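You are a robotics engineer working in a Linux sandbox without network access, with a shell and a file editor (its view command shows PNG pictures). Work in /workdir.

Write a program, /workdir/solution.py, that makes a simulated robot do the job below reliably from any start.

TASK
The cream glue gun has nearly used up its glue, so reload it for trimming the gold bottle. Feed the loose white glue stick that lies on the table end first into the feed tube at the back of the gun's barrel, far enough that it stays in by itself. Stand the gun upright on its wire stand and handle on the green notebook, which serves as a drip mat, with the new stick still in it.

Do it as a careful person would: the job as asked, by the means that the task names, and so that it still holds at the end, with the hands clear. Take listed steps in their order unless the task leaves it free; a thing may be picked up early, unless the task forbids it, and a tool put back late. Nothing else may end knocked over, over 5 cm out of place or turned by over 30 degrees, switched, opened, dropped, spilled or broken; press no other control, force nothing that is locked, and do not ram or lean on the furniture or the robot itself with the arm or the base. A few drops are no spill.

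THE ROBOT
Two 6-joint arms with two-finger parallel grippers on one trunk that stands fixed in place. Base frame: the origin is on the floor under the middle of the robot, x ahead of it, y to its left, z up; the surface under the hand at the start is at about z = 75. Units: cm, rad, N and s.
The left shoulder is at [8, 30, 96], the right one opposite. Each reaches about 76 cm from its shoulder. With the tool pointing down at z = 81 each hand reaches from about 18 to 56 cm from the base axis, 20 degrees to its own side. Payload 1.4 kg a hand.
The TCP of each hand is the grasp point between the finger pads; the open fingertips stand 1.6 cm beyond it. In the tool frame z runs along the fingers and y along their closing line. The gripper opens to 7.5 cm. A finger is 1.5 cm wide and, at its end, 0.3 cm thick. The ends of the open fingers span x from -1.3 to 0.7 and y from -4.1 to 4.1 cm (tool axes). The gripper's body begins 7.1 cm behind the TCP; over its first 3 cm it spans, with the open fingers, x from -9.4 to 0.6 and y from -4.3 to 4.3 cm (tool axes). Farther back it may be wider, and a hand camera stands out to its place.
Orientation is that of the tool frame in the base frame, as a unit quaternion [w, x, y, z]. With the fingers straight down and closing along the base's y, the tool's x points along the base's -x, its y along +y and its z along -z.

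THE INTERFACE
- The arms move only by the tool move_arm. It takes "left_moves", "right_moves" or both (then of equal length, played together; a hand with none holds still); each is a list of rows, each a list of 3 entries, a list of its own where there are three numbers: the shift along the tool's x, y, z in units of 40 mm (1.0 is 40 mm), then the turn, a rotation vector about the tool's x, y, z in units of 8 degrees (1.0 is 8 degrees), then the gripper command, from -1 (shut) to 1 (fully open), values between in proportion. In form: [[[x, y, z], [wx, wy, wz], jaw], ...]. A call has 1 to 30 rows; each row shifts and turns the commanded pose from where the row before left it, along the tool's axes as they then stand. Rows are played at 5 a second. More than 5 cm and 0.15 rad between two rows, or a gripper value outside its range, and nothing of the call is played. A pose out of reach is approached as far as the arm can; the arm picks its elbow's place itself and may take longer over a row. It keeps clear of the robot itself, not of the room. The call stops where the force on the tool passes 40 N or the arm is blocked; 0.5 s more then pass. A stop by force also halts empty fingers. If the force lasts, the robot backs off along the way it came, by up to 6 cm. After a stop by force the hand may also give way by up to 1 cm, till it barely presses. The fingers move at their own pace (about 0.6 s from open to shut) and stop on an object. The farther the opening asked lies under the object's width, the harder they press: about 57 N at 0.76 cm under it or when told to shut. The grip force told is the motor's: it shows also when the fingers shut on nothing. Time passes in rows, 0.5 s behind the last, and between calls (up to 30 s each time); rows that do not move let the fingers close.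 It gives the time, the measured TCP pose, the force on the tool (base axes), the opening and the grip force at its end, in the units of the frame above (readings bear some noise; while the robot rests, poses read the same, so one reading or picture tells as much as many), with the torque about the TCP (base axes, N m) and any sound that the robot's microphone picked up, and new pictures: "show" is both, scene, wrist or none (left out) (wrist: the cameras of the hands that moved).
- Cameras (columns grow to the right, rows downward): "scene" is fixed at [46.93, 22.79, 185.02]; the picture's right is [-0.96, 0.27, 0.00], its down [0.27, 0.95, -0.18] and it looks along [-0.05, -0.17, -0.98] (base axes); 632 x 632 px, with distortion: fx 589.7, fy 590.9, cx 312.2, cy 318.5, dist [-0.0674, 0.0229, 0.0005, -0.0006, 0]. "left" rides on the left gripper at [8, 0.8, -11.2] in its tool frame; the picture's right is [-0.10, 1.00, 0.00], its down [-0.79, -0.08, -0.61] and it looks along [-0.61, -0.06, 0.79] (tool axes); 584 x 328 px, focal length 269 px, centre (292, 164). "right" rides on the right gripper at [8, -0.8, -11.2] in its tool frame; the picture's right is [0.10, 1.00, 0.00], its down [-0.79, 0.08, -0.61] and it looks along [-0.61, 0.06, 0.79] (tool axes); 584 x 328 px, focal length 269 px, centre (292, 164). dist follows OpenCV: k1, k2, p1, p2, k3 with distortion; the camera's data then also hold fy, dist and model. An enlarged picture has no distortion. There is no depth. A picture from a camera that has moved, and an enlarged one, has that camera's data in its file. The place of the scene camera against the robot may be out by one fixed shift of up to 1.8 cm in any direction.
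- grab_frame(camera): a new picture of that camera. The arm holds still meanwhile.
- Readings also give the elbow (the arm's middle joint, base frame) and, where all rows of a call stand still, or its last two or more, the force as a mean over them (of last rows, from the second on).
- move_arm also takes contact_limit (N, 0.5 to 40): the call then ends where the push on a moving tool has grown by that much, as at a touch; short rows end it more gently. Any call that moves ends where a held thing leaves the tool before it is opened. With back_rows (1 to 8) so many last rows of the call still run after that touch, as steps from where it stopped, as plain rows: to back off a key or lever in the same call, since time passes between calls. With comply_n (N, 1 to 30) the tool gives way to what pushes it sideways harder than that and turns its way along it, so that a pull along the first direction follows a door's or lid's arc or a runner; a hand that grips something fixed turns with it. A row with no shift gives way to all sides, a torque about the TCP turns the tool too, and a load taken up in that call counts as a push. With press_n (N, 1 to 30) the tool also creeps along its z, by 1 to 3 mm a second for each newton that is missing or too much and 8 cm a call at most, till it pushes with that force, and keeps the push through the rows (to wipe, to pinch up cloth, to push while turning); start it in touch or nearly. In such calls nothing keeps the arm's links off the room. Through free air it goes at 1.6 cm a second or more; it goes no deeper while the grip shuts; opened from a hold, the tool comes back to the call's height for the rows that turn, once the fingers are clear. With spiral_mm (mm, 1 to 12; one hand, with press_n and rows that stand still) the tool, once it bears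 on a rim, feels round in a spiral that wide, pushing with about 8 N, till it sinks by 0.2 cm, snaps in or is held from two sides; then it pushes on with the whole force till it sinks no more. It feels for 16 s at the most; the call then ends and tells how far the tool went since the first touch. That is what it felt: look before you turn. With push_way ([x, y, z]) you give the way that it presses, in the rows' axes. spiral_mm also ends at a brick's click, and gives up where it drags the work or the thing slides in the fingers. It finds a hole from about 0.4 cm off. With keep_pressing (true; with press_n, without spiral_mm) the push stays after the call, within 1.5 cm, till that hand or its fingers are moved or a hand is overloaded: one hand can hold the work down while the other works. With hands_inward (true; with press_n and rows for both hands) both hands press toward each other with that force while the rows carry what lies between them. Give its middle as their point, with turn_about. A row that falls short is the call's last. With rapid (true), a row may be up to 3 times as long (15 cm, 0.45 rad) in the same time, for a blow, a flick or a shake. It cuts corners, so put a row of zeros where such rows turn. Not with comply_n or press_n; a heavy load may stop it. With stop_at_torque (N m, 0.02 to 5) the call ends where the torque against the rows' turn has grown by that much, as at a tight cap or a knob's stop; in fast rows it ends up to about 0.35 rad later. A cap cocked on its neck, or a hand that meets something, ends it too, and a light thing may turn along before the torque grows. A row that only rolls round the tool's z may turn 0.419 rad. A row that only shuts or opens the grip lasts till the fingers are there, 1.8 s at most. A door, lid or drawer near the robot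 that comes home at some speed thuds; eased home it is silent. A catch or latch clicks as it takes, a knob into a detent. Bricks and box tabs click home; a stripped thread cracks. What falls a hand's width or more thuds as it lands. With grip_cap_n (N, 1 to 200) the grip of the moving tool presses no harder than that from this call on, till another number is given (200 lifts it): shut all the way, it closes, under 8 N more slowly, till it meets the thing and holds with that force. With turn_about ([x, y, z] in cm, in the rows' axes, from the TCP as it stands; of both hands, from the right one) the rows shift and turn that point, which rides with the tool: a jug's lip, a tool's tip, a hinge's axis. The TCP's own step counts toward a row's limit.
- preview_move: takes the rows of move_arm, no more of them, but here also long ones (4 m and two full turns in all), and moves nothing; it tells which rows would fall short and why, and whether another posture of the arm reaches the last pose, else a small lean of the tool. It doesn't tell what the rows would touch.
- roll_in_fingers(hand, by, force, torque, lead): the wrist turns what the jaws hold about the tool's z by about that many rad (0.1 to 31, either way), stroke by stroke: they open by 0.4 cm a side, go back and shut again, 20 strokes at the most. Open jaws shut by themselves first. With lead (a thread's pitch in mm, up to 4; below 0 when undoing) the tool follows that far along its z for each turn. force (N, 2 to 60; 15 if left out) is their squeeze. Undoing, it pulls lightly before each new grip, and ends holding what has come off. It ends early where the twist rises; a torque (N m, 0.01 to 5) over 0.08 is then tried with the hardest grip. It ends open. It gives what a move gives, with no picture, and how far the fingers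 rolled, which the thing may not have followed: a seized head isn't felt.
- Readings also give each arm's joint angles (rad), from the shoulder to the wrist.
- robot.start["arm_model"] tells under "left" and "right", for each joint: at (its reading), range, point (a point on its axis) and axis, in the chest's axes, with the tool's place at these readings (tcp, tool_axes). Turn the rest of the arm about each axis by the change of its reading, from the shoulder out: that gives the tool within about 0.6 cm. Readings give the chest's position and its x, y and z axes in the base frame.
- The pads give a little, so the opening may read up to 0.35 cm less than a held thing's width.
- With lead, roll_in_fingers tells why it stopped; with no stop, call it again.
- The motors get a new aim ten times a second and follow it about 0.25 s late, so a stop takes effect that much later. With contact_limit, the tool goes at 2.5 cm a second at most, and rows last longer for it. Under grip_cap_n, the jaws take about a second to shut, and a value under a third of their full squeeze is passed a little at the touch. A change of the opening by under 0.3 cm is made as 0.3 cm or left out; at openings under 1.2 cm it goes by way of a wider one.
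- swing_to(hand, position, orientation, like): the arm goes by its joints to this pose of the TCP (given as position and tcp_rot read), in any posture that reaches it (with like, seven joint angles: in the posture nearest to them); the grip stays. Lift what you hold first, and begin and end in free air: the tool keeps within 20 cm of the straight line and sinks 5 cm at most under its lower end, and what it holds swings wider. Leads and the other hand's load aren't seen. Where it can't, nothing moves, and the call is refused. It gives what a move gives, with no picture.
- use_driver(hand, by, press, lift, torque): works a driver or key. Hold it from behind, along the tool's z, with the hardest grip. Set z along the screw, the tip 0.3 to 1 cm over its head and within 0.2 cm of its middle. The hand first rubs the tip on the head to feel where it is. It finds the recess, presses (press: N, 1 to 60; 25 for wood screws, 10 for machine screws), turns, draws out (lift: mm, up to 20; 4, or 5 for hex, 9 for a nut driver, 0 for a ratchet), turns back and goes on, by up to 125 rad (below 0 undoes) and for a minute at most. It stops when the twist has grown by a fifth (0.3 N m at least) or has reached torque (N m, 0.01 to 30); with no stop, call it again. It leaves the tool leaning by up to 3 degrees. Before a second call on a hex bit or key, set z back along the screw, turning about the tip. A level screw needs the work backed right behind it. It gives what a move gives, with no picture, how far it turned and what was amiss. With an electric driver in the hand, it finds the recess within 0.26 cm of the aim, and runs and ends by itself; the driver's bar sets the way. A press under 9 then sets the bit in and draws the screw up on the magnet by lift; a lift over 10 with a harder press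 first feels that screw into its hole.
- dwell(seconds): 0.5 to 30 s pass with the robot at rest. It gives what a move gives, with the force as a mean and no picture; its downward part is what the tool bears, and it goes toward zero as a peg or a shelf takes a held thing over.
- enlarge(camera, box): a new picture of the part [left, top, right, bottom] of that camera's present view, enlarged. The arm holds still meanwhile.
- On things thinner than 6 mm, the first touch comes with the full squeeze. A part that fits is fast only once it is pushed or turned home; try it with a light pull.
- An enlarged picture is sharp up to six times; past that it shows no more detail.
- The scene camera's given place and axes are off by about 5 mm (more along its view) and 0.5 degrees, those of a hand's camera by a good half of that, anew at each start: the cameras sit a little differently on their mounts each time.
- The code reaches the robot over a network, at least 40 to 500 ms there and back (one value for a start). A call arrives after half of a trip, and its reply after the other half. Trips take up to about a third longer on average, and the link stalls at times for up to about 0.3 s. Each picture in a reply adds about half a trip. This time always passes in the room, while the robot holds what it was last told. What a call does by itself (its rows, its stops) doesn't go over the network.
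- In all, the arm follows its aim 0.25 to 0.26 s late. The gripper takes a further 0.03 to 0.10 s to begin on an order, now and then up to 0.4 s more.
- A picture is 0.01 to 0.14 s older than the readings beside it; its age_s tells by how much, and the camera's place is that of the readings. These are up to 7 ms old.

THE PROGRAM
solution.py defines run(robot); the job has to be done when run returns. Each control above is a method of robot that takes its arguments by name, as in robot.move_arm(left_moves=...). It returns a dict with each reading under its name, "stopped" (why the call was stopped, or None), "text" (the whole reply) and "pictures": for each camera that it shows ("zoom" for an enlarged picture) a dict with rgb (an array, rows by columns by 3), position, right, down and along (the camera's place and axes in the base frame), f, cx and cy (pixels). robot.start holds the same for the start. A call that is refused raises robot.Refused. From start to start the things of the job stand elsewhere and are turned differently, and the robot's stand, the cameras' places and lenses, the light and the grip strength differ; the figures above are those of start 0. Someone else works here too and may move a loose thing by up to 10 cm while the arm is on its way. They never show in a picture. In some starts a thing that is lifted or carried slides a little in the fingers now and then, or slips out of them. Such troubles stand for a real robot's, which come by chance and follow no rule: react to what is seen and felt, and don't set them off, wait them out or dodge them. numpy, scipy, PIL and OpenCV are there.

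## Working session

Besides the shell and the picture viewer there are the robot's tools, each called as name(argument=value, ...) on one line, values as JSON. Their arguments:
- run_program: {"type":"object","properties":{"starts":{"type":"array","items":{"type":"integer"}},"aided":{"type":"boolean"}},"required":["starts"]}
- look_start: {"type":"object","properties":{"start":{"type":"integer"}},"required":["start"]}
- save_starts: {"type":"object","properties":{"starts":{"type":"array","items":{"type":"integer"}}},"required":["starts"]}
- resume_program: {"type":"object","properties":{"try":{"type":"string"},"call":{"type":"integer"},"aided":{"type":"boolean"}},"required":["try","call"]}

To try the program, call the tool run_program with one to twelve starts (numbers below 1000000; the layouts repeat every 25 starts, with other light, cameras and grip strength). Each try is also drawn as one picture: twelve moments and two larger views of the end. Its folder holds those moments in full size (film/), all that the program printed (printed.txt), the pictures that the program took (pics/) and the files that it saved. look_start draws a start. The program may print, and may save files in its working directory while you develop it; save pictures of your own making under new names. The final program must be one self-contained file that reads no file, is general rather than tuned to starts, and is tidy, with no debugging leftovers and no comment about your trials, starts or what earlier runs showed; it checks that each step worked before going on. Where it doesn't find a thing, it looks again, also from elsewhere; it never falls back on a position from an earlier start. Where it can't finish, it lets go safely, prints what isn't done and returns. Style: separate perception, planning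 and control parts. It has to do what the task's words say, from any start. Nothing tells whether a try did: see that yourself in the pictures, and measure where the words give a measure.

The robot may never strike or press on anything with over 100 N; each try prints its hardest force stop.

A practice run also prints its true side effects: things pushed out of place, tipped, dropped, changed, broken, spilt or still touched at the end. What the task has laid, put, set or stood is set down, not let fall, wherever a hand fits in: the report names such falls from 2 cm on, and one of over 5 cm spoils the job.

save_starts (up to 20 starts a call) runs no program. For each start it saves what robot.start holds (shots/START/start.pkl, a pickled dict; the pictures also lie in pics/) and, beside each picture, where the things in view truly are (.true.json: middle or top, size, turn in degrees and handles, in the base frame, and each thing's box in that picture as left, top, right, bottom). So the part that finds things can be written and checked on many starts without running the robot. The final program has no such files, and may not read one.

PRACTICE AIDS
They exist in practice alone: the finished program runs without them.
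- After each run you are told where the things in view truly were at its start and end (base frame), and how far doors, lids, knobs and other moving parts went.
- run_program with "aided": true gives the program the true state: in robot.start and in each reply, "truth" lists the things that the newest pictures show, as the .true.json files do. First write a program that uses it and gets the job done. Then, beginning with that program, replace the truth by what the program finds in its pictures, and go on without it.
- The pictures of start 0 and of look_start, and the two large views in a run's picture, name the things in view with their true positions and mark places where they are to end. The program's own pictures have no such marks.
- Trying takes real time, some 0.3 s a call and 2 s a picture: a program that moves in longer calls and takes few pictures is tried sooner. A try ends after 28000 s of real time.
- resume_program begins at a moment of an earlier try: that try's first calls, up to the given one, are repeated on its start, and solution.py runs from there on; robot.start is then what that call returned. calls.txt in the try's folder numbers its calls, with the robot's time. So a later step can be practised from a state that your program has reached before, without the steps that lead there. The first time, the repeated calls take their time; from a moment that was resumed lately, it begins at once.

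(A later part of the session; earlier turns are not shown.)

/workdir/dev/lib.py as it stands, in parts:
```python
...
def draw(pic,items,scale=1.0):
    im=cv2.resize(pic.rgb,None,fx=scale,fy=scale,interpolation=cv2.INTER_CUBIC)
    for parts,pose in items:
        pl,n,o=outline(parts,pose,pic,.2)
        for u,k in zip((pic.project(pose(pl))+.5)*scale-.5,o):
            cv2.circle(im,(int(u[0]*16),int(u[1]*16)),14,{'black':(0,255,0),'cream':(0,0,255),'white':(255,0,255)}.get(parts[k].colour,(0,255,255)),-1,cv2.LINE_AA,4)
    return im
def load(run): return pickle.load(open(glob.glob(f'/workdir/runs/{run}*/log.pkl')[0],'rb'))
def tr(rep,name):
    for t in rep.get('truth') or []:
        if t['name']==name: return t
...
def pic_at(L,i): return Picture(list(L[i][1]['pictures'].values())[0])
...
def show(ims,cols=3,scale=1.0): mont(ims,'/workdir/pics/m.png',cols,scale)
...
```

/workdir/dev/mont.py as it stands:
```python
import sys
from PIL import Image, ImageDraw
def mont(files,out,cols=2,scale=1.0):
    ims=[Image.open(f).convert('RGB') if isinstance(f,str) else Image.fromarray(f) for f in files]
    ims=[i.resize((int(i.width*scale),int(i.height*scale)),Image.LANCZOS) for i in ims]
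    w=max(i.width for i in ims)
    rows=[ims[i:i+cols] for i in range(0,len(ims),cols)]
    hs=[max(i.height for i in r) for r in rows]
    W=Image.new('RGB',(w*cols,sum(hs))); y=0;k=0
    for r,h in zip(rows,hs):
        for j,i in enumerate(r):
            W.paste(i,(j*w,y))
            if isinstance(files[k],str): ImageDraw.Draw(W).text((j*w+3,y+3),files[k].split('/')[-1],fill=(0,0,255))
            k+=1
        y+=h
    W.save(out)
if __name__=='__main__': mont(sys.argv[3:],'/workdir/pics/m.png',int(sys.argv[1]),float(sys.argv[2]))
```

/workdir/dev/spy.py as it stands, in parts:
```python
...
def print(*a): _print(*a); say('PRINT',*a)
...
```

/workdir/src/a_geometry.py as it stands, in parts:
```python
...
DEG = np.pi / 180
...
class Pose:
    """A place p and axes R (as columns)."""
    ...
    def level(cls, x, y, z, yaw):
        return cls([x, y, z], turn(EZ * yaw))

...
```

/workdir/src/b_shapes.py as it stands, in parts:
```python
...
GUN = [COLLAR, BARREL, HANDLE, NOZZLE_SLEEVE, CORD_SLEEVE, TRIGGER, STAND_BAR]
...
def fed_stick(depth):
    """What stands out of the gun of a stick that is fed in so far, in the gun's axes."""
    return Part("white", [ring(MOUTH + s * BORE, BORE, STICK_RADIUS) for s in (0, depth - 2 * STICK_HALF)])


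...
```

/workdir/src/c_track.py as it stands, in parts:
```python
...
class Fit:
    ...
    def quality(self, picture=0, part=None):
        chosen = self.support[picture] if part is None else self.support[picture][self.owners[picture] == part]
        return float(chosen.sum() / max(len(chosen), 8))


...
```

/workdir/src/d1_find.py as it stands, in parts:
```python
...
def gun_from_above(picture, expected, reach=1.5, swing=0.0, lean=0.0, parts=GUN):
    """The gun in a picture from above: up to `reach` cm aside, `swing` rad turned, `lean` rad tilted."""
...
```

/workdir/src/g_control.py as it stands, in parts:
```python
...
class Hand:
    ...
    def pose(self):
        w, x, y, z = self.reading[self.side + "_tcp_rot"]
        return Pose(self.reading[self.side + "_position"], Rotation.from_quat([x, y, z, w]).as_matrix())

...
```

run_program(starts=[1,3,8,9,10,11,12], aided=true)

```text
start 1: the program ran to its end; ended at 149 s after 107 calls; force stops 0; side effects: none; picture: runs/015_start1/film.png
truly, at the start (base frame, cm): glue stick middle [45.0, -27.0, 75.5], turned 0.0 degrees; glue gun feed tube top [52.0, -6.2, 84.9], turned 0.0 degrees; glue gun middle [52.0, -7.3, 81.4], turned -90.0 degrees; notebook middle [55.2, 37.8, 75.6], turned -155.0 degrees; heat switch middle [50.3, -9.5, 82.0], slid to 0.0 (shut 0.0, open 0.6); wooden gift tag middle [59.5, -39.0, 75.1], turned -78.0 degrees; glue gun trigger middle [52.0, -8.4, 79.4], slid to -0.0 (shut 0.0, open 1.4); red satin ribbon middle [65.0, -26.6, 75.2], its own corners [[53.4, -25.2, 75.0], [53.7, -28.9, 75.0], [76.4, -27.5, 75.7], [76.4, -24.2, 75.1]], 100% lying open; gold rhinestone strip middle [66.4, -20.9, 75.1], its own corners [[55.1, -21.8, 75.1], [55.3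, -23.2, 75.1], [77.9, -20.7, 75.1], [77.7, -19.2, 75.1]], 100% lying open; box lid middle [62.5, -51.0, 80.2], turned -84.0 degrees; gift box middle [62.5, -51.0, 77.6], turned -84.0 degrees; wire stand middle [52.0, -0.8, 76.0], turned to -0.0 degrees (shut 0.0, open 62.0); gold rosette middle [72.5, -31.0, 75.4], turned -80.0 degrees; silver rhinestone strip middle [65.2, 8.0, 75.1], its own corners [[54.6, 11.7, 75.1], [54.2, 10.2, 75.1], [76.1, 5.1, 75.1], [76.5, 6.6, 75.1]], 100% lying open; silver rosette middle [75.0, -35.5, 75.4], turned -60.0 degrees; paint dish middle [72.0, 52.0, 76.7], turned -90.0 degrees
truly, at the end (base frame, cm): glue gun feed tube top [54.8, 37.7, 86.2], turned 50.0 degrees; glue gun middle [55.6, 37.0, 82.7], turned -40.0 degrees; notebook middle [55.2, 37.8, 75.6], turned -155.0 degrees; loaded glue stick middle [58.0, 35.1, 88.6], slid to -1.78 (shut -2.0, open 8.2); wire stand middle [50.7, 41.2, 77.3], turned to -0.0 degrees (shut 0.0, open 62.0); heat switch middle [56.3, 34.3, 83.3], slid to 0.0 (shut 0.0, open 0.6); box lid middle [62.5, -51.0, 80.2], turned -84.0 degrees; wooden gift tag middle [59.5, -39.0, 75.1], turned -78.0 degrees; gift box middle [62.5, -51.0, 77.6], turned -84.0 degrees; glue stick cup middle [61.5, -63.5, 78.0], turned -90.0 degrees
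truly, parts that move: heat switch slides from 0 (shut) to 6 (open) mm: 0 at the start, 0 to 0 on the way, 0 at the end; glue gun trigger slides from 0 (shut) to 14 (open) mm: -0 at the start, -0 to -0 on the way, -0 at the end; wire stand turns from 0 (shut) to 62 (open) degrees: -0 at the start, -0 to 0.7 on the way, -0 at the end; dial turns from 0 (shut) to 355 (open) degrees: 0 at the start, 0 to 0 on the way, 0 at the end; loaded glue stick slides from -20 (shut) to 82 (open) mm: -17.8 at the start, -17.8 to -17.8 on the way, -17.8 at the end
Done: the stick is 4.2 cm deep in the gun, which stands on the notebook.

start 3: the program ran to its end; ended at 149 s after 103 calls; force stops 0; side effects: none; picture: runs/015_start3/film.png
truly, at the start (base frame, cm): glue stick middle [45.0, -27.0, 75.5], turned 0.0 degrees; glue gun feed tube top [52.0, -6.2, 84.9], turned 0.0 degrees; glue gun middle [52.0, -7.3, 81.4], turned -90.0 degrees; notebook middle [47.3, 25.0, 75.6], turned -122.0 degrees; heat switch middle [50.3, -9.5, 82.0], slid to 0.0 (shut 0.0, open 0.6); wooden gift tag middle [59.5, -39.0, 75.1], turned -78.0 degrees; glue gun trigger middle [52.0, -8.4, 79.4], slid to -0.0 (shut 0.0, open 1.4); red satin ribbon middle [65.0, -26.6, 75.2], its own corners [[53.4, -25.2, 75.0], [53.7, -28.9, 75.0], [76.4, -27.5, 75.7], [76.4, -24.2, 75.1]], 100% lying open; gold rhinestone strip middle [66.4, -20.9, 75.1], its own corners [[55.1, -21.8, 75.1], [55.3, -23.2, 75.1], [77.9, -20.7, 75.1], [77.7, -19.2, 75.1]], 100% lying open; box lid middle [62.5, -51.0, 80.2], turned -84.0 degrees; gift box middle [62.5, -51.0, 77.6], turned -84.0 degrees; wire stand middle [52.0, -0.8, 76.0], turned to -0.0 degrees (shut 0.0, open 62.0); gold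 rosette middle [72.5, -31.0, 75.4], turned -80.0 degrees; silver rhinestone strip middle [65.2, 8.0, 75.1], its own corners [[54.6, 11.7, 75.1], [54.2, 10.2, 75.1], [76.1, 5.1, 75.1], [76.5, 6.6, 75.1]], 100% lying open; silver rosette middle [75.0, -35.5, 75.4], turned -60.0 degrees; paint dish middle [72.0, 52.0, 76.7], turned -90.0 degrees
truly, at the end (base frame, cm): glue stick middle [49.6, 21.1, 88.9], turned 70.0 degrees; glue gun feed tube top [47.6, 25.0, 86.2], turned 29.0 degrees; glue gun middle [48.1, 24.1, 82.7], turned -61.0 degrees; notebook middle [47.3, 25.0, 75.6], turned -122.0 degrees; wire stand middle [45.0, 29.7, 77.3], turned to -0.0 degrees (shut 0.0, open 62.0); heat switch middle [47.7, 21.3, 83.3], slid to 0.0 (shut 0.0, open 0.6); glue gun trigger middle [48.7, 23.0, 80.7], slid to -0.0 (shut 0.0, open 1.4); box lid middle [62.5, -51.0, 80.2], turned -84.0 degrees; wooden gift tag middle [59.5, -39.0, 75.1], turned -78.0 degrees; gift box middle [62.5, -51.0, 77.6], turned -84.0 degrees; glue stick cup middle [61.5, -63.5, 78.0], turned -90.0 degrees
truly, parts that move: heat switch slides from 0 (shut) to 6 (open) mm: 0 at the start, 0 to 0 on the way, 0 at the end; glue gun trigger slides from 0 (shut) to 14 (open) mm: -0 at the start, -0 to -0 on the way, -0 at the end; wire stand turns from 0 (shut) to 62 (open) degrees: -0 at the start, -0 to 0.5 on the way, -0 at the end
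Done: the stick is 3.9 cm deep in the gun, which stands on the notebook.

start 8: the program ran to its end; ended at 113 s after 106 calls; force stops 0; side effects: none; picture: runs/015_start8/film.png
truly, at the start (base frame, cm): glue stick middle [50.0, -27.0, 75.5], turned 0.0 degrees; glue gun feed tube top [57.0, -6.2, 84.9], turned 0.0 degrees; glue gun middle [57.0, -7.3, 81.4], turned -90.0 degrees; notebook middle [56.6, 24.5, 75.6], turned -7.0 degrees; glue gun trigger middle [57.0, -8.4, 79.4], slid to -0.0 (shut 0.0, open 1.4); wooden gift tag middle [64.5, -39.0, 75.1], turned -78.0 degrees; red satin ribbon middle [70.0, -26.6, 75.2], its own corners [[58.4, -25.2, 75.0], [58.7, -28.9, 75.0], [81.4, -27.5, 75.7], [81.4, -24.2, 75.1]], 100% lying open; gold rhinestone strip middle [71.4, -20.9, 75.1], its own corners [[60.1, -21.8, 75.1], [60.3, -23.2, 75.1], [82.9, -20.7, 75.1], [82.7, -19.2, 75.1]], 100% lying open; box lid middle [67.5, -51.0, 80.2], turned -84.0 degrees; wire stand middle [57.0, -0.8, 76.0], turned to -0.0 degrees (shut 0.0, open 62.0); gift box middle [67.5, -51.0, 77.6], turned -84.0 degrees; silver rhinestone strip middle [70.2, 8.0, 75.1], its own corners [[59.6, 11.7, 75.1], [59.2, 10.2, 75.1], [81.1, 5.1, 75.1], [81.5, 6.6, 75.1]], 100% lying open; gold rosette middle [77.5, -31.0, 75.4], turned -80.0 degrees; silver rosette middle [80.0, -35.5, 75.4], turned -60.0 degrees; glue stick cup middle [66.5, -63.5, 78.0], turned -90.0 degrees
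truly, at the end (base frame, cm): glue stick middle [58.6, 20.5, 88.8], turned 68.0 degrees; glue gun feed tube top [56.9, 24.6, 86.2], turned 23.0 degrees; glue gun middle [57.3, 23.6, 82.7], turned -67.0 degrees; notebook middle [56.6, 24.5, 75.6], turned -7.0 degrees; wire stand middle [54.8, 29.5, 77.3], turned to 0.1 degrees (shut 0.0, open 62.0); heat switch middle [56.7, 20.9, 83.3], slid to 0.0 (shut 0.0, open 0.6); glue gun trigger middle [57.8, 22.5, 80.7], slid to -0.0 (shut 0.0, open 1.4); box lid middle [67.5, -51.0, 80.2], turned -84.0 degrees; wooden gift tag middle [64.5, -39.0, 75.1], turned -78.0 degrees
truly, parts that move: glue gun trigger slides from 0 (shut) to 14 (open) mm: -0 at the start, -0 to -0 on the way, -0 at the end; wire stand turns from 0 (shut) to 62 (open) degrees: -0 at the start, -0 to 0.8 on the way, 0.1 at the end; heat switch slides from 0 (shut) to 6 (open) mm: 0 at the start, 0 to 0 on the way, 0 at the end; dial turns from 0 (shut) to 355 (open) degrees: 0 at the start, 0 to 0 on the way, 0 at the end
Done: the stick is 3.7 cm deep in the gun, which stands on the notebook.

start 9: the program ran to its end; ended at 138 s after 110 calls; force stops 0; side effects: none; picture: runs/015_start9/film.png
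truly, at the start (base frame, cm): glue stick middle [55.0, -27.0, 75.5], turned 0.0 degrees; glue gun feed tube top [62.0, -6.2, 84.9], turned 0.0 degrees; glue gun middle [62.0, -7.3, 81.4], turned -90.0 degrees; notebook middle [58.6, 32.6, 75.6], turned -39.0 degrees; glue gun trigger middle [62.0, -8.4, 79.4], slid to -0.0 (shut 0.0, open 1.4); wooden gift tag middle [69.5, -39.0, 75.1], turned -78.0 degrees; red satin ribbon middle [75.0, -26.6, 75.2], its own corners [[63.4, -25.2, 75.0], [63.7, -28.9, 75.0], [86.4, -27.5, 75.7], [86.4, -24.2, 75.1]], 100% lying open; wire stand middle [62.0, -0.8, 76.0], turned to -0.0 degrees (shut 0.0, open 62.0); box lid middle [72.5, -51.0, 80.2], turned -84.0 degrees; gold rhinestone strip middle [76.4, -20.9, 75.1], its own corners [[65.1, -21.8, 75.1], [65.3, -23.2, 75.1], [87.9, -20.7, 75.1], [87.7, -19.2, 75.1]], 100% lying open; gift box middle [72.5, -51.0, 77.6], turned -84.0 degrees; silver rhinestone strip middle [75.2, 8.0, 75.1], its own corners [[64.6, 11.7, 75.1], [64.2, 10.2, 75.1], [86.1, 5.1, 75.1], [86.5, 6.6, 75.1]], 100% lying open
truly, at the end (base frame, cm): glue stick middle [63.1, 34.1, 88.8], turned 154.0 degrees; glue gun feed tube top [59.0, 32.5, 86.2], turned 112.0 degrees; glue gun middle [60.0, 32.9, 82.7], turned 22.0 degrees; notebook middle [58.6, 32.6, 75.6], turned -40.0 degrees; wire stand middle [54.0, 30.4, 77.3], turned to -0.0 degrees (shut 0.0, open 62.0); glue gun trigger middle [61.1, 33.3, 80.7], slid to -0.0 (shut 0.0, open 1.4); heat switch middle [62.7, 32.2, 83.3], slid to 0.0 (shut 0.0, open 0.6)
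truly, parts that move: glue gun trigger slides from 0 (shut) to 14 (open) mm: -0 at the start, -0 to -0 on the way, -0 at the end; wire stand turns from 0 (shut) to 62 (open) degrees: -0 at the start, -0 to 0.7 on the way, -0 at the end; heat switch slides from 0 (shut) to 6 (open) mm: 0 at the start, 0 to 0 on the way, 0 at the end; dial turns from 0 (shut) to 355 (open) degrees: 0 at the start, 0 to 0 on the way, 0 at the end
Done: the stick is 3.8 cm deep in the gun, which stands on the notebook.

start 10: the program ran to its end; ended at 175 s after 121 calls; force stops 0; side effects: none; picture: runs/015_start10/film.png
truly, at the start (base frame, cm): glue stick middle [50.0, -27.0, 75.5], turned 0.0 degrees; glue gun feed tube top [57.0, -6.2, 84.9], turned 0.0 degrees; glue gun middle [57.0, -7.3, 81.4], turned -90.0 degrees; notebook middle [56.0, 29.0, 75.6], turned 17.0 degrees; glue gun trigger middle [57.0, -8.4, 79.4], slid to -0.0 (shut 0.0, open 1.4); wooden gift tag middle [64.5, -39.0, 75.1], turned -78.0 degrees; red satin ribbon middle [70.0, -26.6, 75.2], its own corners [[58.4, -25.2, 75.0], [58.7, -28.9, 75.0], [81.4, -27.5, 75.7], [81.4, -24.2, 75.1]], 100% lying open; gold rhinestone strip middle [71.4, -20.9, 75.1], its own corners [[60.1, -21.8, 75.1], [60.3, -23.2, 75.1], [82.9, -20.7, 75.1], [82.7, -19.2, 75.1]], 100% lying open; box lid middle [67.5, -51.0, 80.2], turned -84.0 degrees; wire stand middle [57.0, -0.8, 76.0], turned to -0.0 degrees (shut 0.0, open 62.0); gift box middle [67.5, -51.0, 77.6], turned -84.0 degrees; silver rhinestone strip middle [70.2, 8.0, 75.1], its own corners [[59.6, 11.7, 75.1], [59.2, 10.2, 75.1], [81.1, 5.1, 75.1], [81.5, 6.6, 75.1]], 100% lying open; gold rosette middle [77.5, -31.0, 75.4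], turned -80.0 degrees; silver rosette middle [80.0, -35.5, 75.4], turned -60.0 degrees; glue stick cup middle [66.5, -63.5, 78.0], turned -90.0 degrees
truly, at the end (base frame, cm): glue stick middle [60.2, 26.2, 88.8], turned 72.0 degrees; glue gun feed tube top [57.1, 29.5, 86.2], turned 43.0 degrees; glue gun middle [57.9, 28.7, 82.7], turned -47.0 degrees; notebook middle [56.0, 29.0, 75.6], turned 17.0 degrees; wire stand middle [53.5, 33.4, 77.3], turned to -0.0 degrees (shut 0.0, open 62.0); heat switch middle [58.2, 26.0, 83.3], slid to 0.0 (shut 0.0, open 0.6); glue gun trigger middle [58.7, 27.9, 80.7], slid to -0.0 (shut 0.0, open 1.4); box lid middle [67.5, -51.0, 80.2], turned -84.0 degrees
truly, parts that move: glue gun trigger slides from 0 (shut) to 14 (open) mm: -0 at the start, -0 to -0 on the way, -0 at the end; wire stand turns from 0 (shut) to 62 (open) degrees: -0 at the start, -0 to 0.5 on the way, -0 at the end; heat switch slides from 0 (shut) to 6 (open) mm: 0 at the start, 0 to 0 on the way, 0 at the end; dial turns from 0 (shut) to 355 (open) degrees: 0 at the start, 0 to 0 on the way, 0 at the end
Done: the stick is 4.1 cm deep in the gun, which stands on the notebook.

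start 11: the program ran to its end; ended at 451 s after 447 calls; force stops 0; side effects: none; picture: runs/015_start11/film.png
truly, at the start (base frame, cm): glue stick middle [50.0, -27.0, 75.5], turned 0.0 degrees; glue gun feed tube top [57.0, -6.2, 84.9], turned 0.0 degrees; glue gun middle [57.0, -7.3, 81.4], turned -90.0 degrees; notebook middle [58.3, 33.6, 75.6], turned -7.0 degrees; glue gun trigger middle [57.0, -8.4, 79.4], slid to -0.0 (shut 0.0, open 1.4); wooden gift tag middle [64.5, -39.0, 75.1], turned -78.0 degrees; red satin ribbon middle [70.0, -26.6, 75.2], its own corners [[58.4, -25.2, 75.0], [58.7, -28.9, 75.0], [81.4, -27.5, 75.7], [81.4, -24.2, 75.1]], 100% lying open; gold rhinestone strip middle [71.4, -20.9, 75.1], its own corners [[60.1, -21.8, 75.1], [60.3, -23.2, 75.1], [82.9, -20.7, 75.1], [82.7, -19.2, 75.1]], 100% lying open; box lid middle [67.5, -51.0, 80.2], turned -84.0 degrees; wire stand middle [57.0, -0.8, 76.0], turned to -0.0 degrees (shut 0.0, open 62.0); gift box middle [67.5, -51.0, 77.6], turned -84.0 degrees; silver rhinestone strip middle [70.2, 8.0, 75.1], its own corners [[59.6, 11.7, 75.1], [59.2, 10.2, 75.1], [81.1, 5.1, 75.1], [81.5, 6.6, 75.1]], 100% lying open; gold rosette middle [77.5, -31.0, 75.4], turned -80.0 degrees; silver rosette middle [80.0, -35.5, 75.4], turned -60.0 degrees; glue stick cup middle [66.5, -63.5, 78.0], turned -90.0 degrees; paint dish middle [77.0, 52.0, 76.7], turned -90.0 degrees
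truly, at the end (base frame, cm): glue stick middle [61.0, 37.3, 88.8], turned -151.0 degrees; glue gun feed tube top [58.5, 33.7, 86.2], turned 144.0 degrees; glue gun middle [59.1, 34.6, 82.7], turned 54.0 degrees; notebook middle [58.3, 33.6, 75.6], turned -7.0 degrees; box lid middle [67.5, -51.0, 80.2], turned -84.0 degrees; wooden gift tag middle [64.5, -39.0, 75.1], turned -78.0 degrees
truly, parts that move: glue gun trigger slides from 0 (shut) to 14 (open) mm: -0 at the start, -0 to -0 on the way, -0 at the end; wire stand turns from 0 (shut) to 62 (open) degrees: -0 at the start, -0 to 1 on the way, 0.6 at the end; heat switch slides from 0 (shut) to 6 (open) mm: 0 at the start, 0 to 0 on the way, 0 at the end; dial turns from 0 (shut) to 355 (open) degrees: 0 at the start, 0 to 0 on the way, 0 at the end
Trouble: the standing glue gun is nowhere to be seen.
Trouble: the standing glue gun is nowhere to be seen.
Trouble: the standing glue gun is nowhere to be seen.
Trouble: the standing glue gun is nowhere to be seen.
Trouble: the standing glue gun is nowhere to be seen.
Trouble: the standing glue gun is nowhere to be seen.
Trouble: the standing glue gun is nowhere to be seen.
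Trouble: the standing glue gun is nowhere to be seen.
Not done: the gun was not seen to stand on the notebook.

start 12: the program ran to its end; ended at 147 s after 110 calls; force stops 0; side effects: none; picture: runs/015_start12/film.png
truly, at the start (base frame, cm): glue stick middle [50.0, -27.0, 75.5], turned 0.0 degrees; glue gun feed tube top [57.0, -6.2, 84.9], turned 0.0 degrees; glue gun middle [57.0, -7.3, 81.4], turned -90.0 degrees; notebook middle [49.0, 37.8, 75.6], turned -89.0 degrees; glue gun trigger middle [57.0, -8.4, 79.4], slid to -0.0 (shut 0.0, open 1.4); wooden gift tag middle [64.5, -39.0, 75.1], turned -78.0 degrees; red satin ribbon middle [70.0, -26.6, 75.2], its own corners [[58.4, -25.2, 75.0], [58.7, -28.9, 75.0], [81.4, -27.5, 75.7], [81.4, -24.2, 75.1]], 100% lying open; gold rhinestone strip middle [71.4, -20.9, 75.1], its own corners [[60.1, -21.8, 75.1], [60.3, -23.2, 75.1], [82.9, -20.7, 75.1], [82.7, -19.2, 75.1]], 100% lying open; wire stand middle [57.0, -0.8, 76.0], turned to -0.0 degrees (shut 0.0, open 62.0); box lid middle [67.5, -51.0, 80.2], turned -84.0 degrees; gift box middle [67.5, -51.0, 77.6], turned -84.0 degrees; silver rhinestone strip middle [70.2, 8.0, 75.1], its own corners [[59.6, 11.7, 75.1], [59.2, 10.2, 75.1], [81.1, 5.1, 75.1], [81.5, 6.6, 75.1]], 100% lying open; gold rosette middle [77.5, -31.0, 75.4], turned -80.0 degrees; silver rosette middle [80.0, -35.5, 75.4], turned -60.0 degrees; glue stick cup middle [66.5, -63.5, 78.0], turned -90.0 degrees
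truly, at the end (base frame, cm): glue stick middle [53.2, 35.5, 88.8], turned 116.0 degrees; glue gun feed tube top [49.5, 37.6, 86.2], turned 60.0 degrees; glue gun middle [50.5, 37.0, 82.7], turned -30.0 degrees; notebook middle [49.0, 37.8, 75.6], turned -89.0 degrees; wire stand middle [44.9, 40.2, 77.3], turned to -0.0 degrees (shut 0.0, open 62.0); heat switch middle [51.6, 34.5, 83.3], slid to 0.0 (shut 0.0, open 0.6); glue gun trigger middle [51.5, 36.5, 80.7], slid to -0.0 (shut 0.0, open 1.4); box lid middle [67.5, -51.0, 80.2], turned -84.0 degrees; wooden gift tag middle [64.5, -39.0, 75.1], turned -78.0 degrees
truly, parts that move: glue gun trigger slides from 0 (shut) to 14 (open) mm: -0 at the start, -0 to -0 on the way, -0 at the end; wire stand turns from 0 (shut) to 62 (open) degrees: -0 at the start, -0 to 0.1 on the way, -0 at the end; heat switch slides from 0 (shut) to 6 (open) mm: 0 at the start, 0 to 0 on the way, 0 at the end; dial turns from 0 (shut) to 355 (open) degrees: 0 at the start, 0 to 0 on the way, 0 at the end
Done: the stick is 3.7 cm deep in the gun, which stands on the notebook.
```

```bash
cd /workdir/dev; python3 ev.py 015
```

```text
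015_start1 108c 146s depth 99.00 tilt 0 z 82.7 feet 2.0 noz 0.6 yaw 50 stand -0.0 moved: red.ribbon 1.2/-2
     Done: the stick is 4.2 cm deep in the gun, which stands on the notebook.
015_start3 104c 146s depth 3.86 tilt 0 z 82.7 feet 1.9 noz 1.2 yaw 29 stand -0.0 moved: red.ribbon 1.6/-2, gold.strip 1.1/3
     Done: the stick is 3.9 cm deep in the gun, which stands on the notebook.
015_start8 107c 112s depth 3.87 tilt 0 z 82.7 feet 1.7 noz 1.0 yaw 23 stand 0.1 moved: red.ribbon 1.0/-2
     Done: the stick is 3.7 cm deep in the gun, which stands on the notebook.
015_start9 111c 137s depth 3.84 tilt 0 z 82.7 feet 1.8 noz 1.1 yaw 112 stand -0.0 moved: red.ribbon 1.5/-2
     Done: the stick is 3.8 cm deep in the gun, which stands on the notebook.
015_start10 122c 172s depth 3.79 tilt 0 z 82.7 feet 1.2 noz 0.6 yaw 43 stand -0.0 moved: red.ribbon 1.7/-1, gold.strip 0.7/2
     Done: the stick is 4.1 cm deep in the gun, which stands on the notebook.
015_start11 448c 451s depth 3.90 tilt 0 z 82.7 feet 1.9 noz 1.2 yaw 144 stand 0.6 moved: red.ribbon 1.8/-1, gold.strip 0.9/3
     Trouble: the standing glue gun is nowhere to be seen. | Trouble: the standing glue gun is nowhere to be seen. | Trouble: the standing glue gun is nowhere to be seen. | Trouble: the standing glue gun is nowhere to be seen. | Trouble: the standing glue gun is nowhere to be seen. | Trouble: the standing glue gun is nowhere to be seen. | Trouble: the standing glue gun is nowhere to be seen. | Trouble: the standing glue gun is nowhere to be seen. | Not done: the gun was not seen to stand on the notebook.
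015_start12 111c 146s depth 4.07 tilt 0 z 82.7 feet 1.5 noz 1.8 yaw 60 stand -0.0 moved: red.ribbon 1.9/-2, gold.strip 1.6/4, silver.strip 1.5/1
     Done: the stick is 3.7 cm deep in the gun, which stands on the notebook.
```

```bash
cd /workdir; for s in 1 3 8 9 10 11 12; do echo == $s; grep "entered" runs/015_start$s/log.txt; grep "push" runs/015_start$s/log.txt | tail -4 | cut -c1-100; grep -h "lifted\|stick_depth\|pick failed" runs/015_start$s/log.txt; done; grep "gun_at" runs/015_start*/log.txt | head -22 | cut -c6-
```

```text
== 1
[58] entered? [-0.01  0.27  0.01] 0.34
[62] push 10.0 0.61 1.46 true 1.59 [-0.48  1.7   0.01]
[63] push 10.95 0.81 2.26 true 2.31 [-0.54  2.54  0.03]
[66] push 10.92 0.78 3.09 true 3.12 [-0.1   3.09  0.06]
[69] push 9.82 0.78 3.83 true 3.84 [-0.15  3.83  0.14]
[77] stick_depth 1.0 4.3 4.28
[81] lifted 3.5 3.46 ([51.2, -6.6, 86.7], 2.0, 4)
[105] stick_depth 0.99 4.25 9.99
== 3
[53] entered? [ 0.03  0.28 -0.  ] 0.34
[58] push 12.0 0.66 1.67 true 1.73 [-0.41  1.99  0.11]
[59] push 12.71 0.7 2.37 true 2.45 [-0.54  2.72  0.09]
[62] push 13.19 0.8 3.24 true 3.25 [-0.13  3.24 -0.01]
[65] push 11.57 0.64 3.85 true 3.83 [ 0.15  3.85 -0.16]
[73] stick_depth 1.0 4.0 3.83
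[77] lifted 3.53 3.51 ([51.5, -6.6, 86.6], -2.0, 5)
[101] stick_depth 0.92 3.9 3.85
== 8
[52] entered? [-0.02  0.12  0.01] 0.25
[58] push 14.0 0.83 1.75 true 1.78 [-0.4   2.15  0.15]
[61] push 13.84 0.87 2.59 true 2.64 [-0.22  2.59  0.04]
[64] push 13.51 0.79 3.41 true 3.44 [-0.18  3.41  0.03]
[67] push 11.44 0.49 3.9 true 3.8 [-0.08  3.82  0.02]
[75] stick_depth 1.0 4.0 3.89
[80] lifted 3.48 3.48 ([56.6, -6.6, 86.2], 2.0, 5)
[104] stick_depth 1.0 3.75 3.86
== 9
[55] entered? [-0.    0.43 -0.01] 0.5
[62] push 8.14 0.78 3.11 true 3.08 [ 0.2   3.11 -0.07]
[65] push 7.03 0.34 3.39 true 3.46 [ 0.23  3.39 -0.07]
[68] push 7.27 0.26 3.67 true 3.68 [ 0.2   3.67 -0.07]
[71] push 7.05 0.19 3.85 true 3.9 [ 0.14  3.85 -0.04]
[79] stick_depth 1.0 3.95 3.91
[84] lifted 3.53 3.53 ([60.0, -6.6, 85.5], 11.0, 7)
[108] stick_depth 0.72 3.8 3.89
== 10
[56] entered? [-0.01  0.22 -0.04] 0.17
[79] push 15.69 -0.0 3.78 true 3.8 [-0.03  3.96 -0.02]
[80] push 16.46 -0.01 3.78 true 3.8 [-0.05  3.98 -0.01]
[81] push 17.24 -0.0 3.78 true 3.89 [-0.05  4.01 -0.  ]
[82] push 18.01 0.06 3.83 true 3.89 [-0.04  4.1   0.03]
[90] stick_depth 1.0 3.8 3.89
[95] lifted 3.53 3.53 ([56.2, -6.6, 85.7], 0.0, 6)
[119] stick_depth 0.99 4.15 3.78
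== 11
[53] entered? [0.06 0.25 0.02] 0.25
[59] push 12.66 0.77 2.23 true 2.28 [-0.34  2.58  0.19]
[62] push 12.82 0.97 3.18 true 3.22 [-0.07  3.18  0.05]
[65] push 10.53 0.55 3.69 true 3.67 [-0.12  3.69  0.03]
[68] push 8.82 0.21 3.88 true 3.89 [-0.07  3.88  0.07]
[76] stick_depth 1.0 3.95 3.89
[80] lifted 3.49 3.49 ([56.2, -6.7, 86.5], 1.0, 5)
== 12
[60] entered? [-0.02  0.39  0.03] 0.39
[64] push 10.0 0.76 1.65 true 1.78 [-0.46  1.89 -0.06]
[65] push 10.21 0.7 2.35 true 2.45 [-0.47  2.59 -0.07]
[68] push 10.72 0.9 3.38 true 3.39 [-0.03  3.38  0.02]
[71] push 8.16 0.61 3.9 true 3.97 [-0.05  3.9   0.06]
[79] stick_depth 1.0 4.1 4.06
[84] lifted 3.47 3.47 ([54.9, -6.2, 86.3], 0.0, 5)
[108] stick_depth 0.97 3.75 4.01
015_start1/log.txt:[5] gun_at 0.5 0.92
015_start1/log.txt:[104] gun_at 0.47 0.89
015_start10/log.txt:[5] gun_at 0.75 0.96
015_start10/log.txt:[118] gun_at 0.66 0.98
015_start11/log.txt:[5] gun_at 0.55 0.94
015_start11/log.txt:[104] gun_at 0.43 0.3
015_start11/log.txt:[106] gun_at 0.38 0.13
015_start11/log.txt:[107] gun_at 0.21 0.01
015_start11/log.txt:[111] gun_at 0.38 0.13
015_start11/log.txt:[112] gun_at 0.21 0.01
015_start11/log.txt:[116] gun_at 0.38 0.13
015_start11/log.txt:[117] gun_at 0.21 0.01
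015_start11/log.txt:[120] gun_at 0.15 0.04
015_start11/log.txt:[121] gun_at 0.12 0.0
015_start11/log.txt:[124] gun_at 0.12 0.21
015_start11/log.txt:[125] gun_at 0.21 0.25
015_start11/log.txt:[128] gun_at 0.24 0.0
015_start11/log.txt:[129] gun_at 0.14 0.04
015_start11/log.txt:[133] gun_at 0.24 0.0
015_start11/log.txt:[134] gun_at 0.15 0.01
015_start11/log.txt:[137] gun_at 0.13 0.11
015_start11/log.txt:[138] gun_at 0.08 0.0
```

```bash
cd /workdir/dev && cat > t35.py <<'E'
from lib import *
L=load('015_start1')
for i in range(66,78):
    r=L[i][1]; print(i,L[i][0],round(9-np.linalg.norm(np.array(tr(r,'glue stick')['centre'])-tr(r,'glue gun feed tube')['top']),2),tr(r,'glue gun')['centre'],r.get('right_position'),r.get('right_finger_gap'))
L=load('015_start11'); print([l for l in open('../runs/015_start11/log.txt') if 'held_gun' in l or 'book_at' in l])
pic=pic_at(L,104); g=tr(L[104][1],'glue gun'); gun=Pose.level(*g['centre'][:2],g['centre'][2]-6.4,(g['yaw']+90)*DEG)@Pose([0,-2.33,0])
parts=GUN+[fed_stick(3.9)]
f=gun_from_above(pic,gun,2.0,8*DEG,parts=parts); print(f.quality(),f.quality(part=0),f.pose.p,gun.p,f.pose.yaw/DEG,pic.pose.p)
show([pic.rgb,draw(pic,[(parts,f.pose)])],2,1.1)
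E
python3 t35.py
```

```text
66 move_arm: 3.39 [56.5, -7.4, 81.4] [55.86, -11.44, 87.61] 1.01
67 enlarge:scene 3.39 [56.5, -7.4, 81.4] None None
68 enlarge:right 3.39 [56.5, -7.4, 81.4] None None
69 move_arm: 3.97 [56.5, -7.4, 81.4] [55.92, -10.99, 87.37] 1.01
70 enlarge:scene 3.97 [56.5, -7.4, 81.4] None None
71 enlarge:right 3.97 [56.5, -7.4, 81.4] None None
72 move_arm: 4.06 [56.6, -7.4, 81.4] [56.08, -10.89, 87.36] 1.01
73 move_arm: 4.06 [56.6, -7.4, 81.4] [56.15, -10.92, 87.38] 1.01
74 move_arm: 4.06 [56.6, -7.4, 81.4] [56.2, -11.04, 87.38] 1.01
75 move_arm: 4.06 [56.6, -7.4, 81.4] [56.21, -11.05, 87.38] 3.0
76 move_arm: 4.06 [56.6, -7.4, 81.4] [53.7, -11.76, 89.76] 3.0
77 move_arm: 4.06 [56.6, -7.4, 81.4] [50.58, -18.71, 95.64] 3.0
['[18] held_gun 0.85 [56.35 -7.08 81.39] 0.88 1.28 [-1.27  0.16] ([57.0, -7.3, 81.4], 0.0, 0)\n', '[21] held_gun 0.83 [56.26 -7.09 81.4 ] 1.06 1.02 [-1.    0.19] ([56.9, -7.3, 81.4], 0.0, 0)\n', '[75] held_gun 0.69 [56.41 -6.96 81.45] 0.49 1.15 [-1.13  0.23] ([57.0, -7.2, 81.4], 0.0, 0)\n', '[79] book_at 0.49 [57.59 35.09 76.3 ] 172.76 0.99\n', '[84] held_gun 0.58 [57.33 35.58 90.53] 142.54 5.2 [4.84 1.9 ] ([57.8, 34.3, 90.7], 142.0, 5)\n', '[86] held_gun 0.45 [58.   35.81 86.38] 144.9 0.35 [ 0.31 -0.16] ([58.5, 34.5, 86.6], 144.0, 1)\n', '[87] book_at 0.36 [57.58 35.09 76.3 ] 172.73 0.96\n', '[96] held_gun 0.45 [58.46 36.   82.72] 144.2 1.24 [-0.28 -1.21] ([59.0, 34.6, 82.7], 144.0, 1)\n', '[97] book_at 0.39 [57.59 35.09 76.3 ] 172.74 0.95\n']
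0.43574572897158553 0.29371830305730146 [59.76 37.61 76.3 ] [60.47 36.49 76.3 ] 143.9412166800751 [ 51.27  26.6  183.17]
```

View /workdir/pics/m.png

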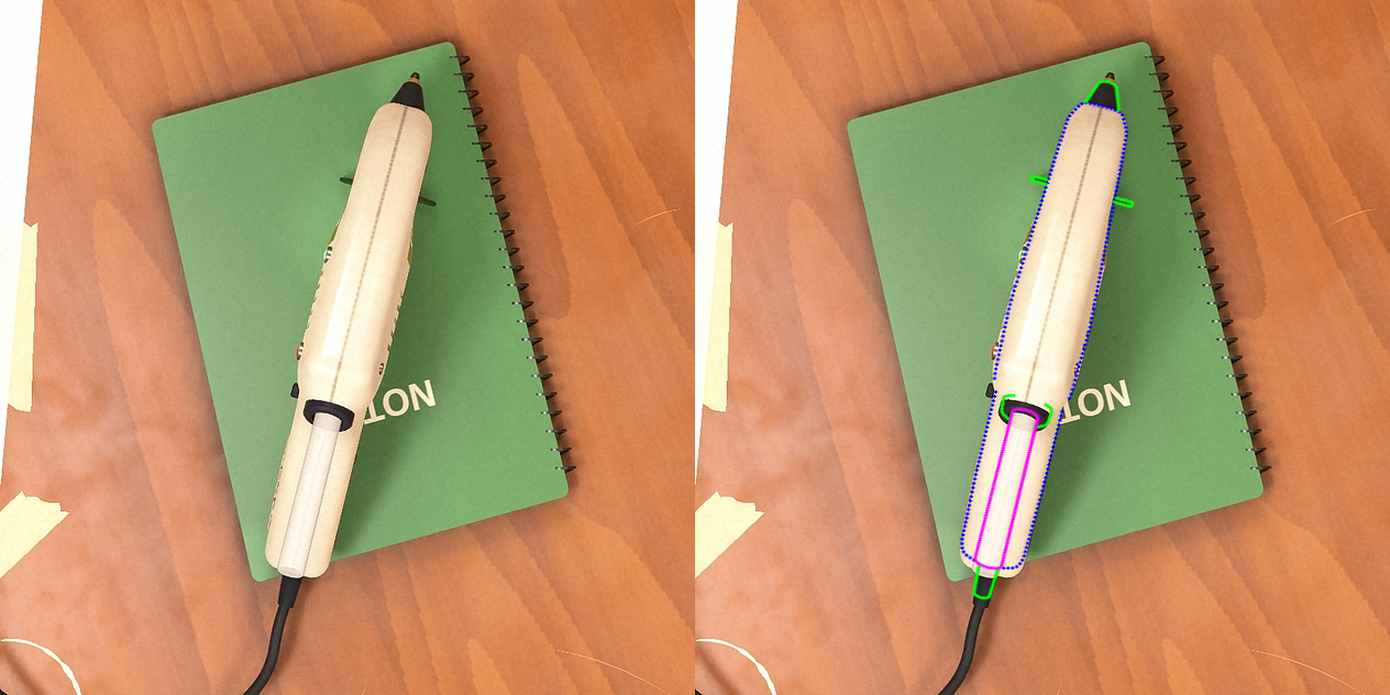

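```bash
cd /workdir; wc -l src/*.py; cat dev/mk.sh; cat dev/lib.py; cat dev/spy.py
```

```text
  110 src/a_geometry.py
   98 src/b_shapes.py
  243 src/c_track.py
  162 src/d1_find.py
  142 src/d2_feed.py
   87 src/e_arm.py
   98 src/f_plan.py
  177 src/g_control.py
  451 src/h_job.py
 1568 total
#!/bin/bash
cd /workdir; cat src/*.py dev/spy.py "$@" > solution.py; echo "run=_wrap(run)" >> solution.py; python3 -c "import solution"
import glob,pickle,sys,json,time
sys.path.insert(0,'/workdir/dev')
exec(compile(''.join(open(f).read() for f in sorted(glob.glob('/workdir/src/*.py'))),'/workdir/solution_all.py','exec'))
from mont import mont
np.set_printoptions(precision=2,suppress=True,linewidth=200)
def draw(pic,items,scale=1.0):
    im=cv2.resize(pic.rgb,None,fx=scale,fy=scale,interpolation=cv2.INTER_CUBIC)
    for parts,pose in items:
        pl,n,o=outline(parts,pose,pic,.2)
        for u,k in zip((pic.project(pose(pl))+.5)*scale-.5,o):
            cv2.circle(im,(int(u[0]*16),int(u[1]*16)),14,{'black':(0,255,0),'cream':(0,0,255),'white':(255,0,255)}.get(parts[k].colour,(0,255,255)),-1,cv2.LINE_AA,4)
    return im
def load(run): return pickle.load(open(glob.glob(f'/workdir/runs/{run}*/log.pkl')[0],'rb'))
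def tr(rep,name):
    for t in rep.get('truth') or []:
        if t['name']==name: return t
def say(*a): print(*a)
def pose_at(L,i,side):
    r=[x for n,x in L[:i+1] if side+'_position' in x][-1]; w,x,y,z=r[side+'_tcp_rot']
    return Pose(r[side+'_position'],Rotation.from_quat([x,y,z,w]).as_matrix())
def pic_at(L,i): return Picture(list(L[i][1]['pictures'].values())[0])
def models(st):
    chest=Pose(st["chest position"],np.array(st["chest axes"]).T); return [ArmModel(st['arm_model'][s],chest) for s in('left','right')]
def show(ims,cols=3,scale=1.0): mont(ims,'/workdir/pics/m.png',cols,scale)
def tdepth(): return None
def gt(): return None

# ---- development only: log every reply ----
import pickle as _pk, traceback as _tb
np.set_printoptions(precision=2,suppress=True,linewidth=200)
LOG=[]; TAG=['']; TRUTH={}; LINES=[]
def say(*a): LINES.append(f'[{len(LOG)-1}] '+' '.join(str(round(float(x),2)) if isinstance(x,(float,np.floating)) else str(x) for x in a))
class Spy:
    def __init__(s,r):
        s._r=r; s.start=r.start; s.Refused=r.Refused; s._note('start',r.start)
    def _note(s,n,rep):
        LOG.append((TAG[0] or n,rep)); TAG[0]=''
        for t in rep.get('truth') or []: TRUTH[t['name']]=t
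        if rep.get('stopped'): say('STOPPED',rep['stopped'])
        for l in rep.get('text','').split('\n'):
            if 'out of reach' in l or 'sound' in l or 'heard' in l: say('TEXT',l)
    def __getattr__(s,n):
        def f(**kw):
            rep=getattr(s._r,n)(**kw); s._note(n+':'+kw.get('camera',''),rep); return rep
        return f
_note0=Hand.note
def _note(self,reading,aim):
    ok=_note0(self,reading,aim); LOG[-1][1]['_aim_'+self.side]=(self.aim.p,self.aim.R); return ok
Hand.note=_note
def tdepth():
    s=TRUTH.get('glue stick'); tb=TRUTH.get('glue gun feed tube')
    if not s or not tb: return None
    if s['centre'][2]<0: return 9.99
    return float(9-np.linalg.norm(np.array(s['centre'])-np.array(tb['top'])))
_print=print
def print(*a): _print(*a); say('PRINT',*a)
def gt():
    t=TRUTH.get('glue gun'); return t and (t['centre'],t['yaw']+90,t['tilt'])
def tag(t): TAG[0]=t
def _wrap(fn):
    def run(robot):
        try: fn(Spy(robot))
        except Exception: print(_tb.format_exc()[-900:])
        finally:
            _pk.dump(LOG,open('log.pkl','wb')); open('log.txt','w').write('\n'.join(LINES)+'\n')
    return run
```

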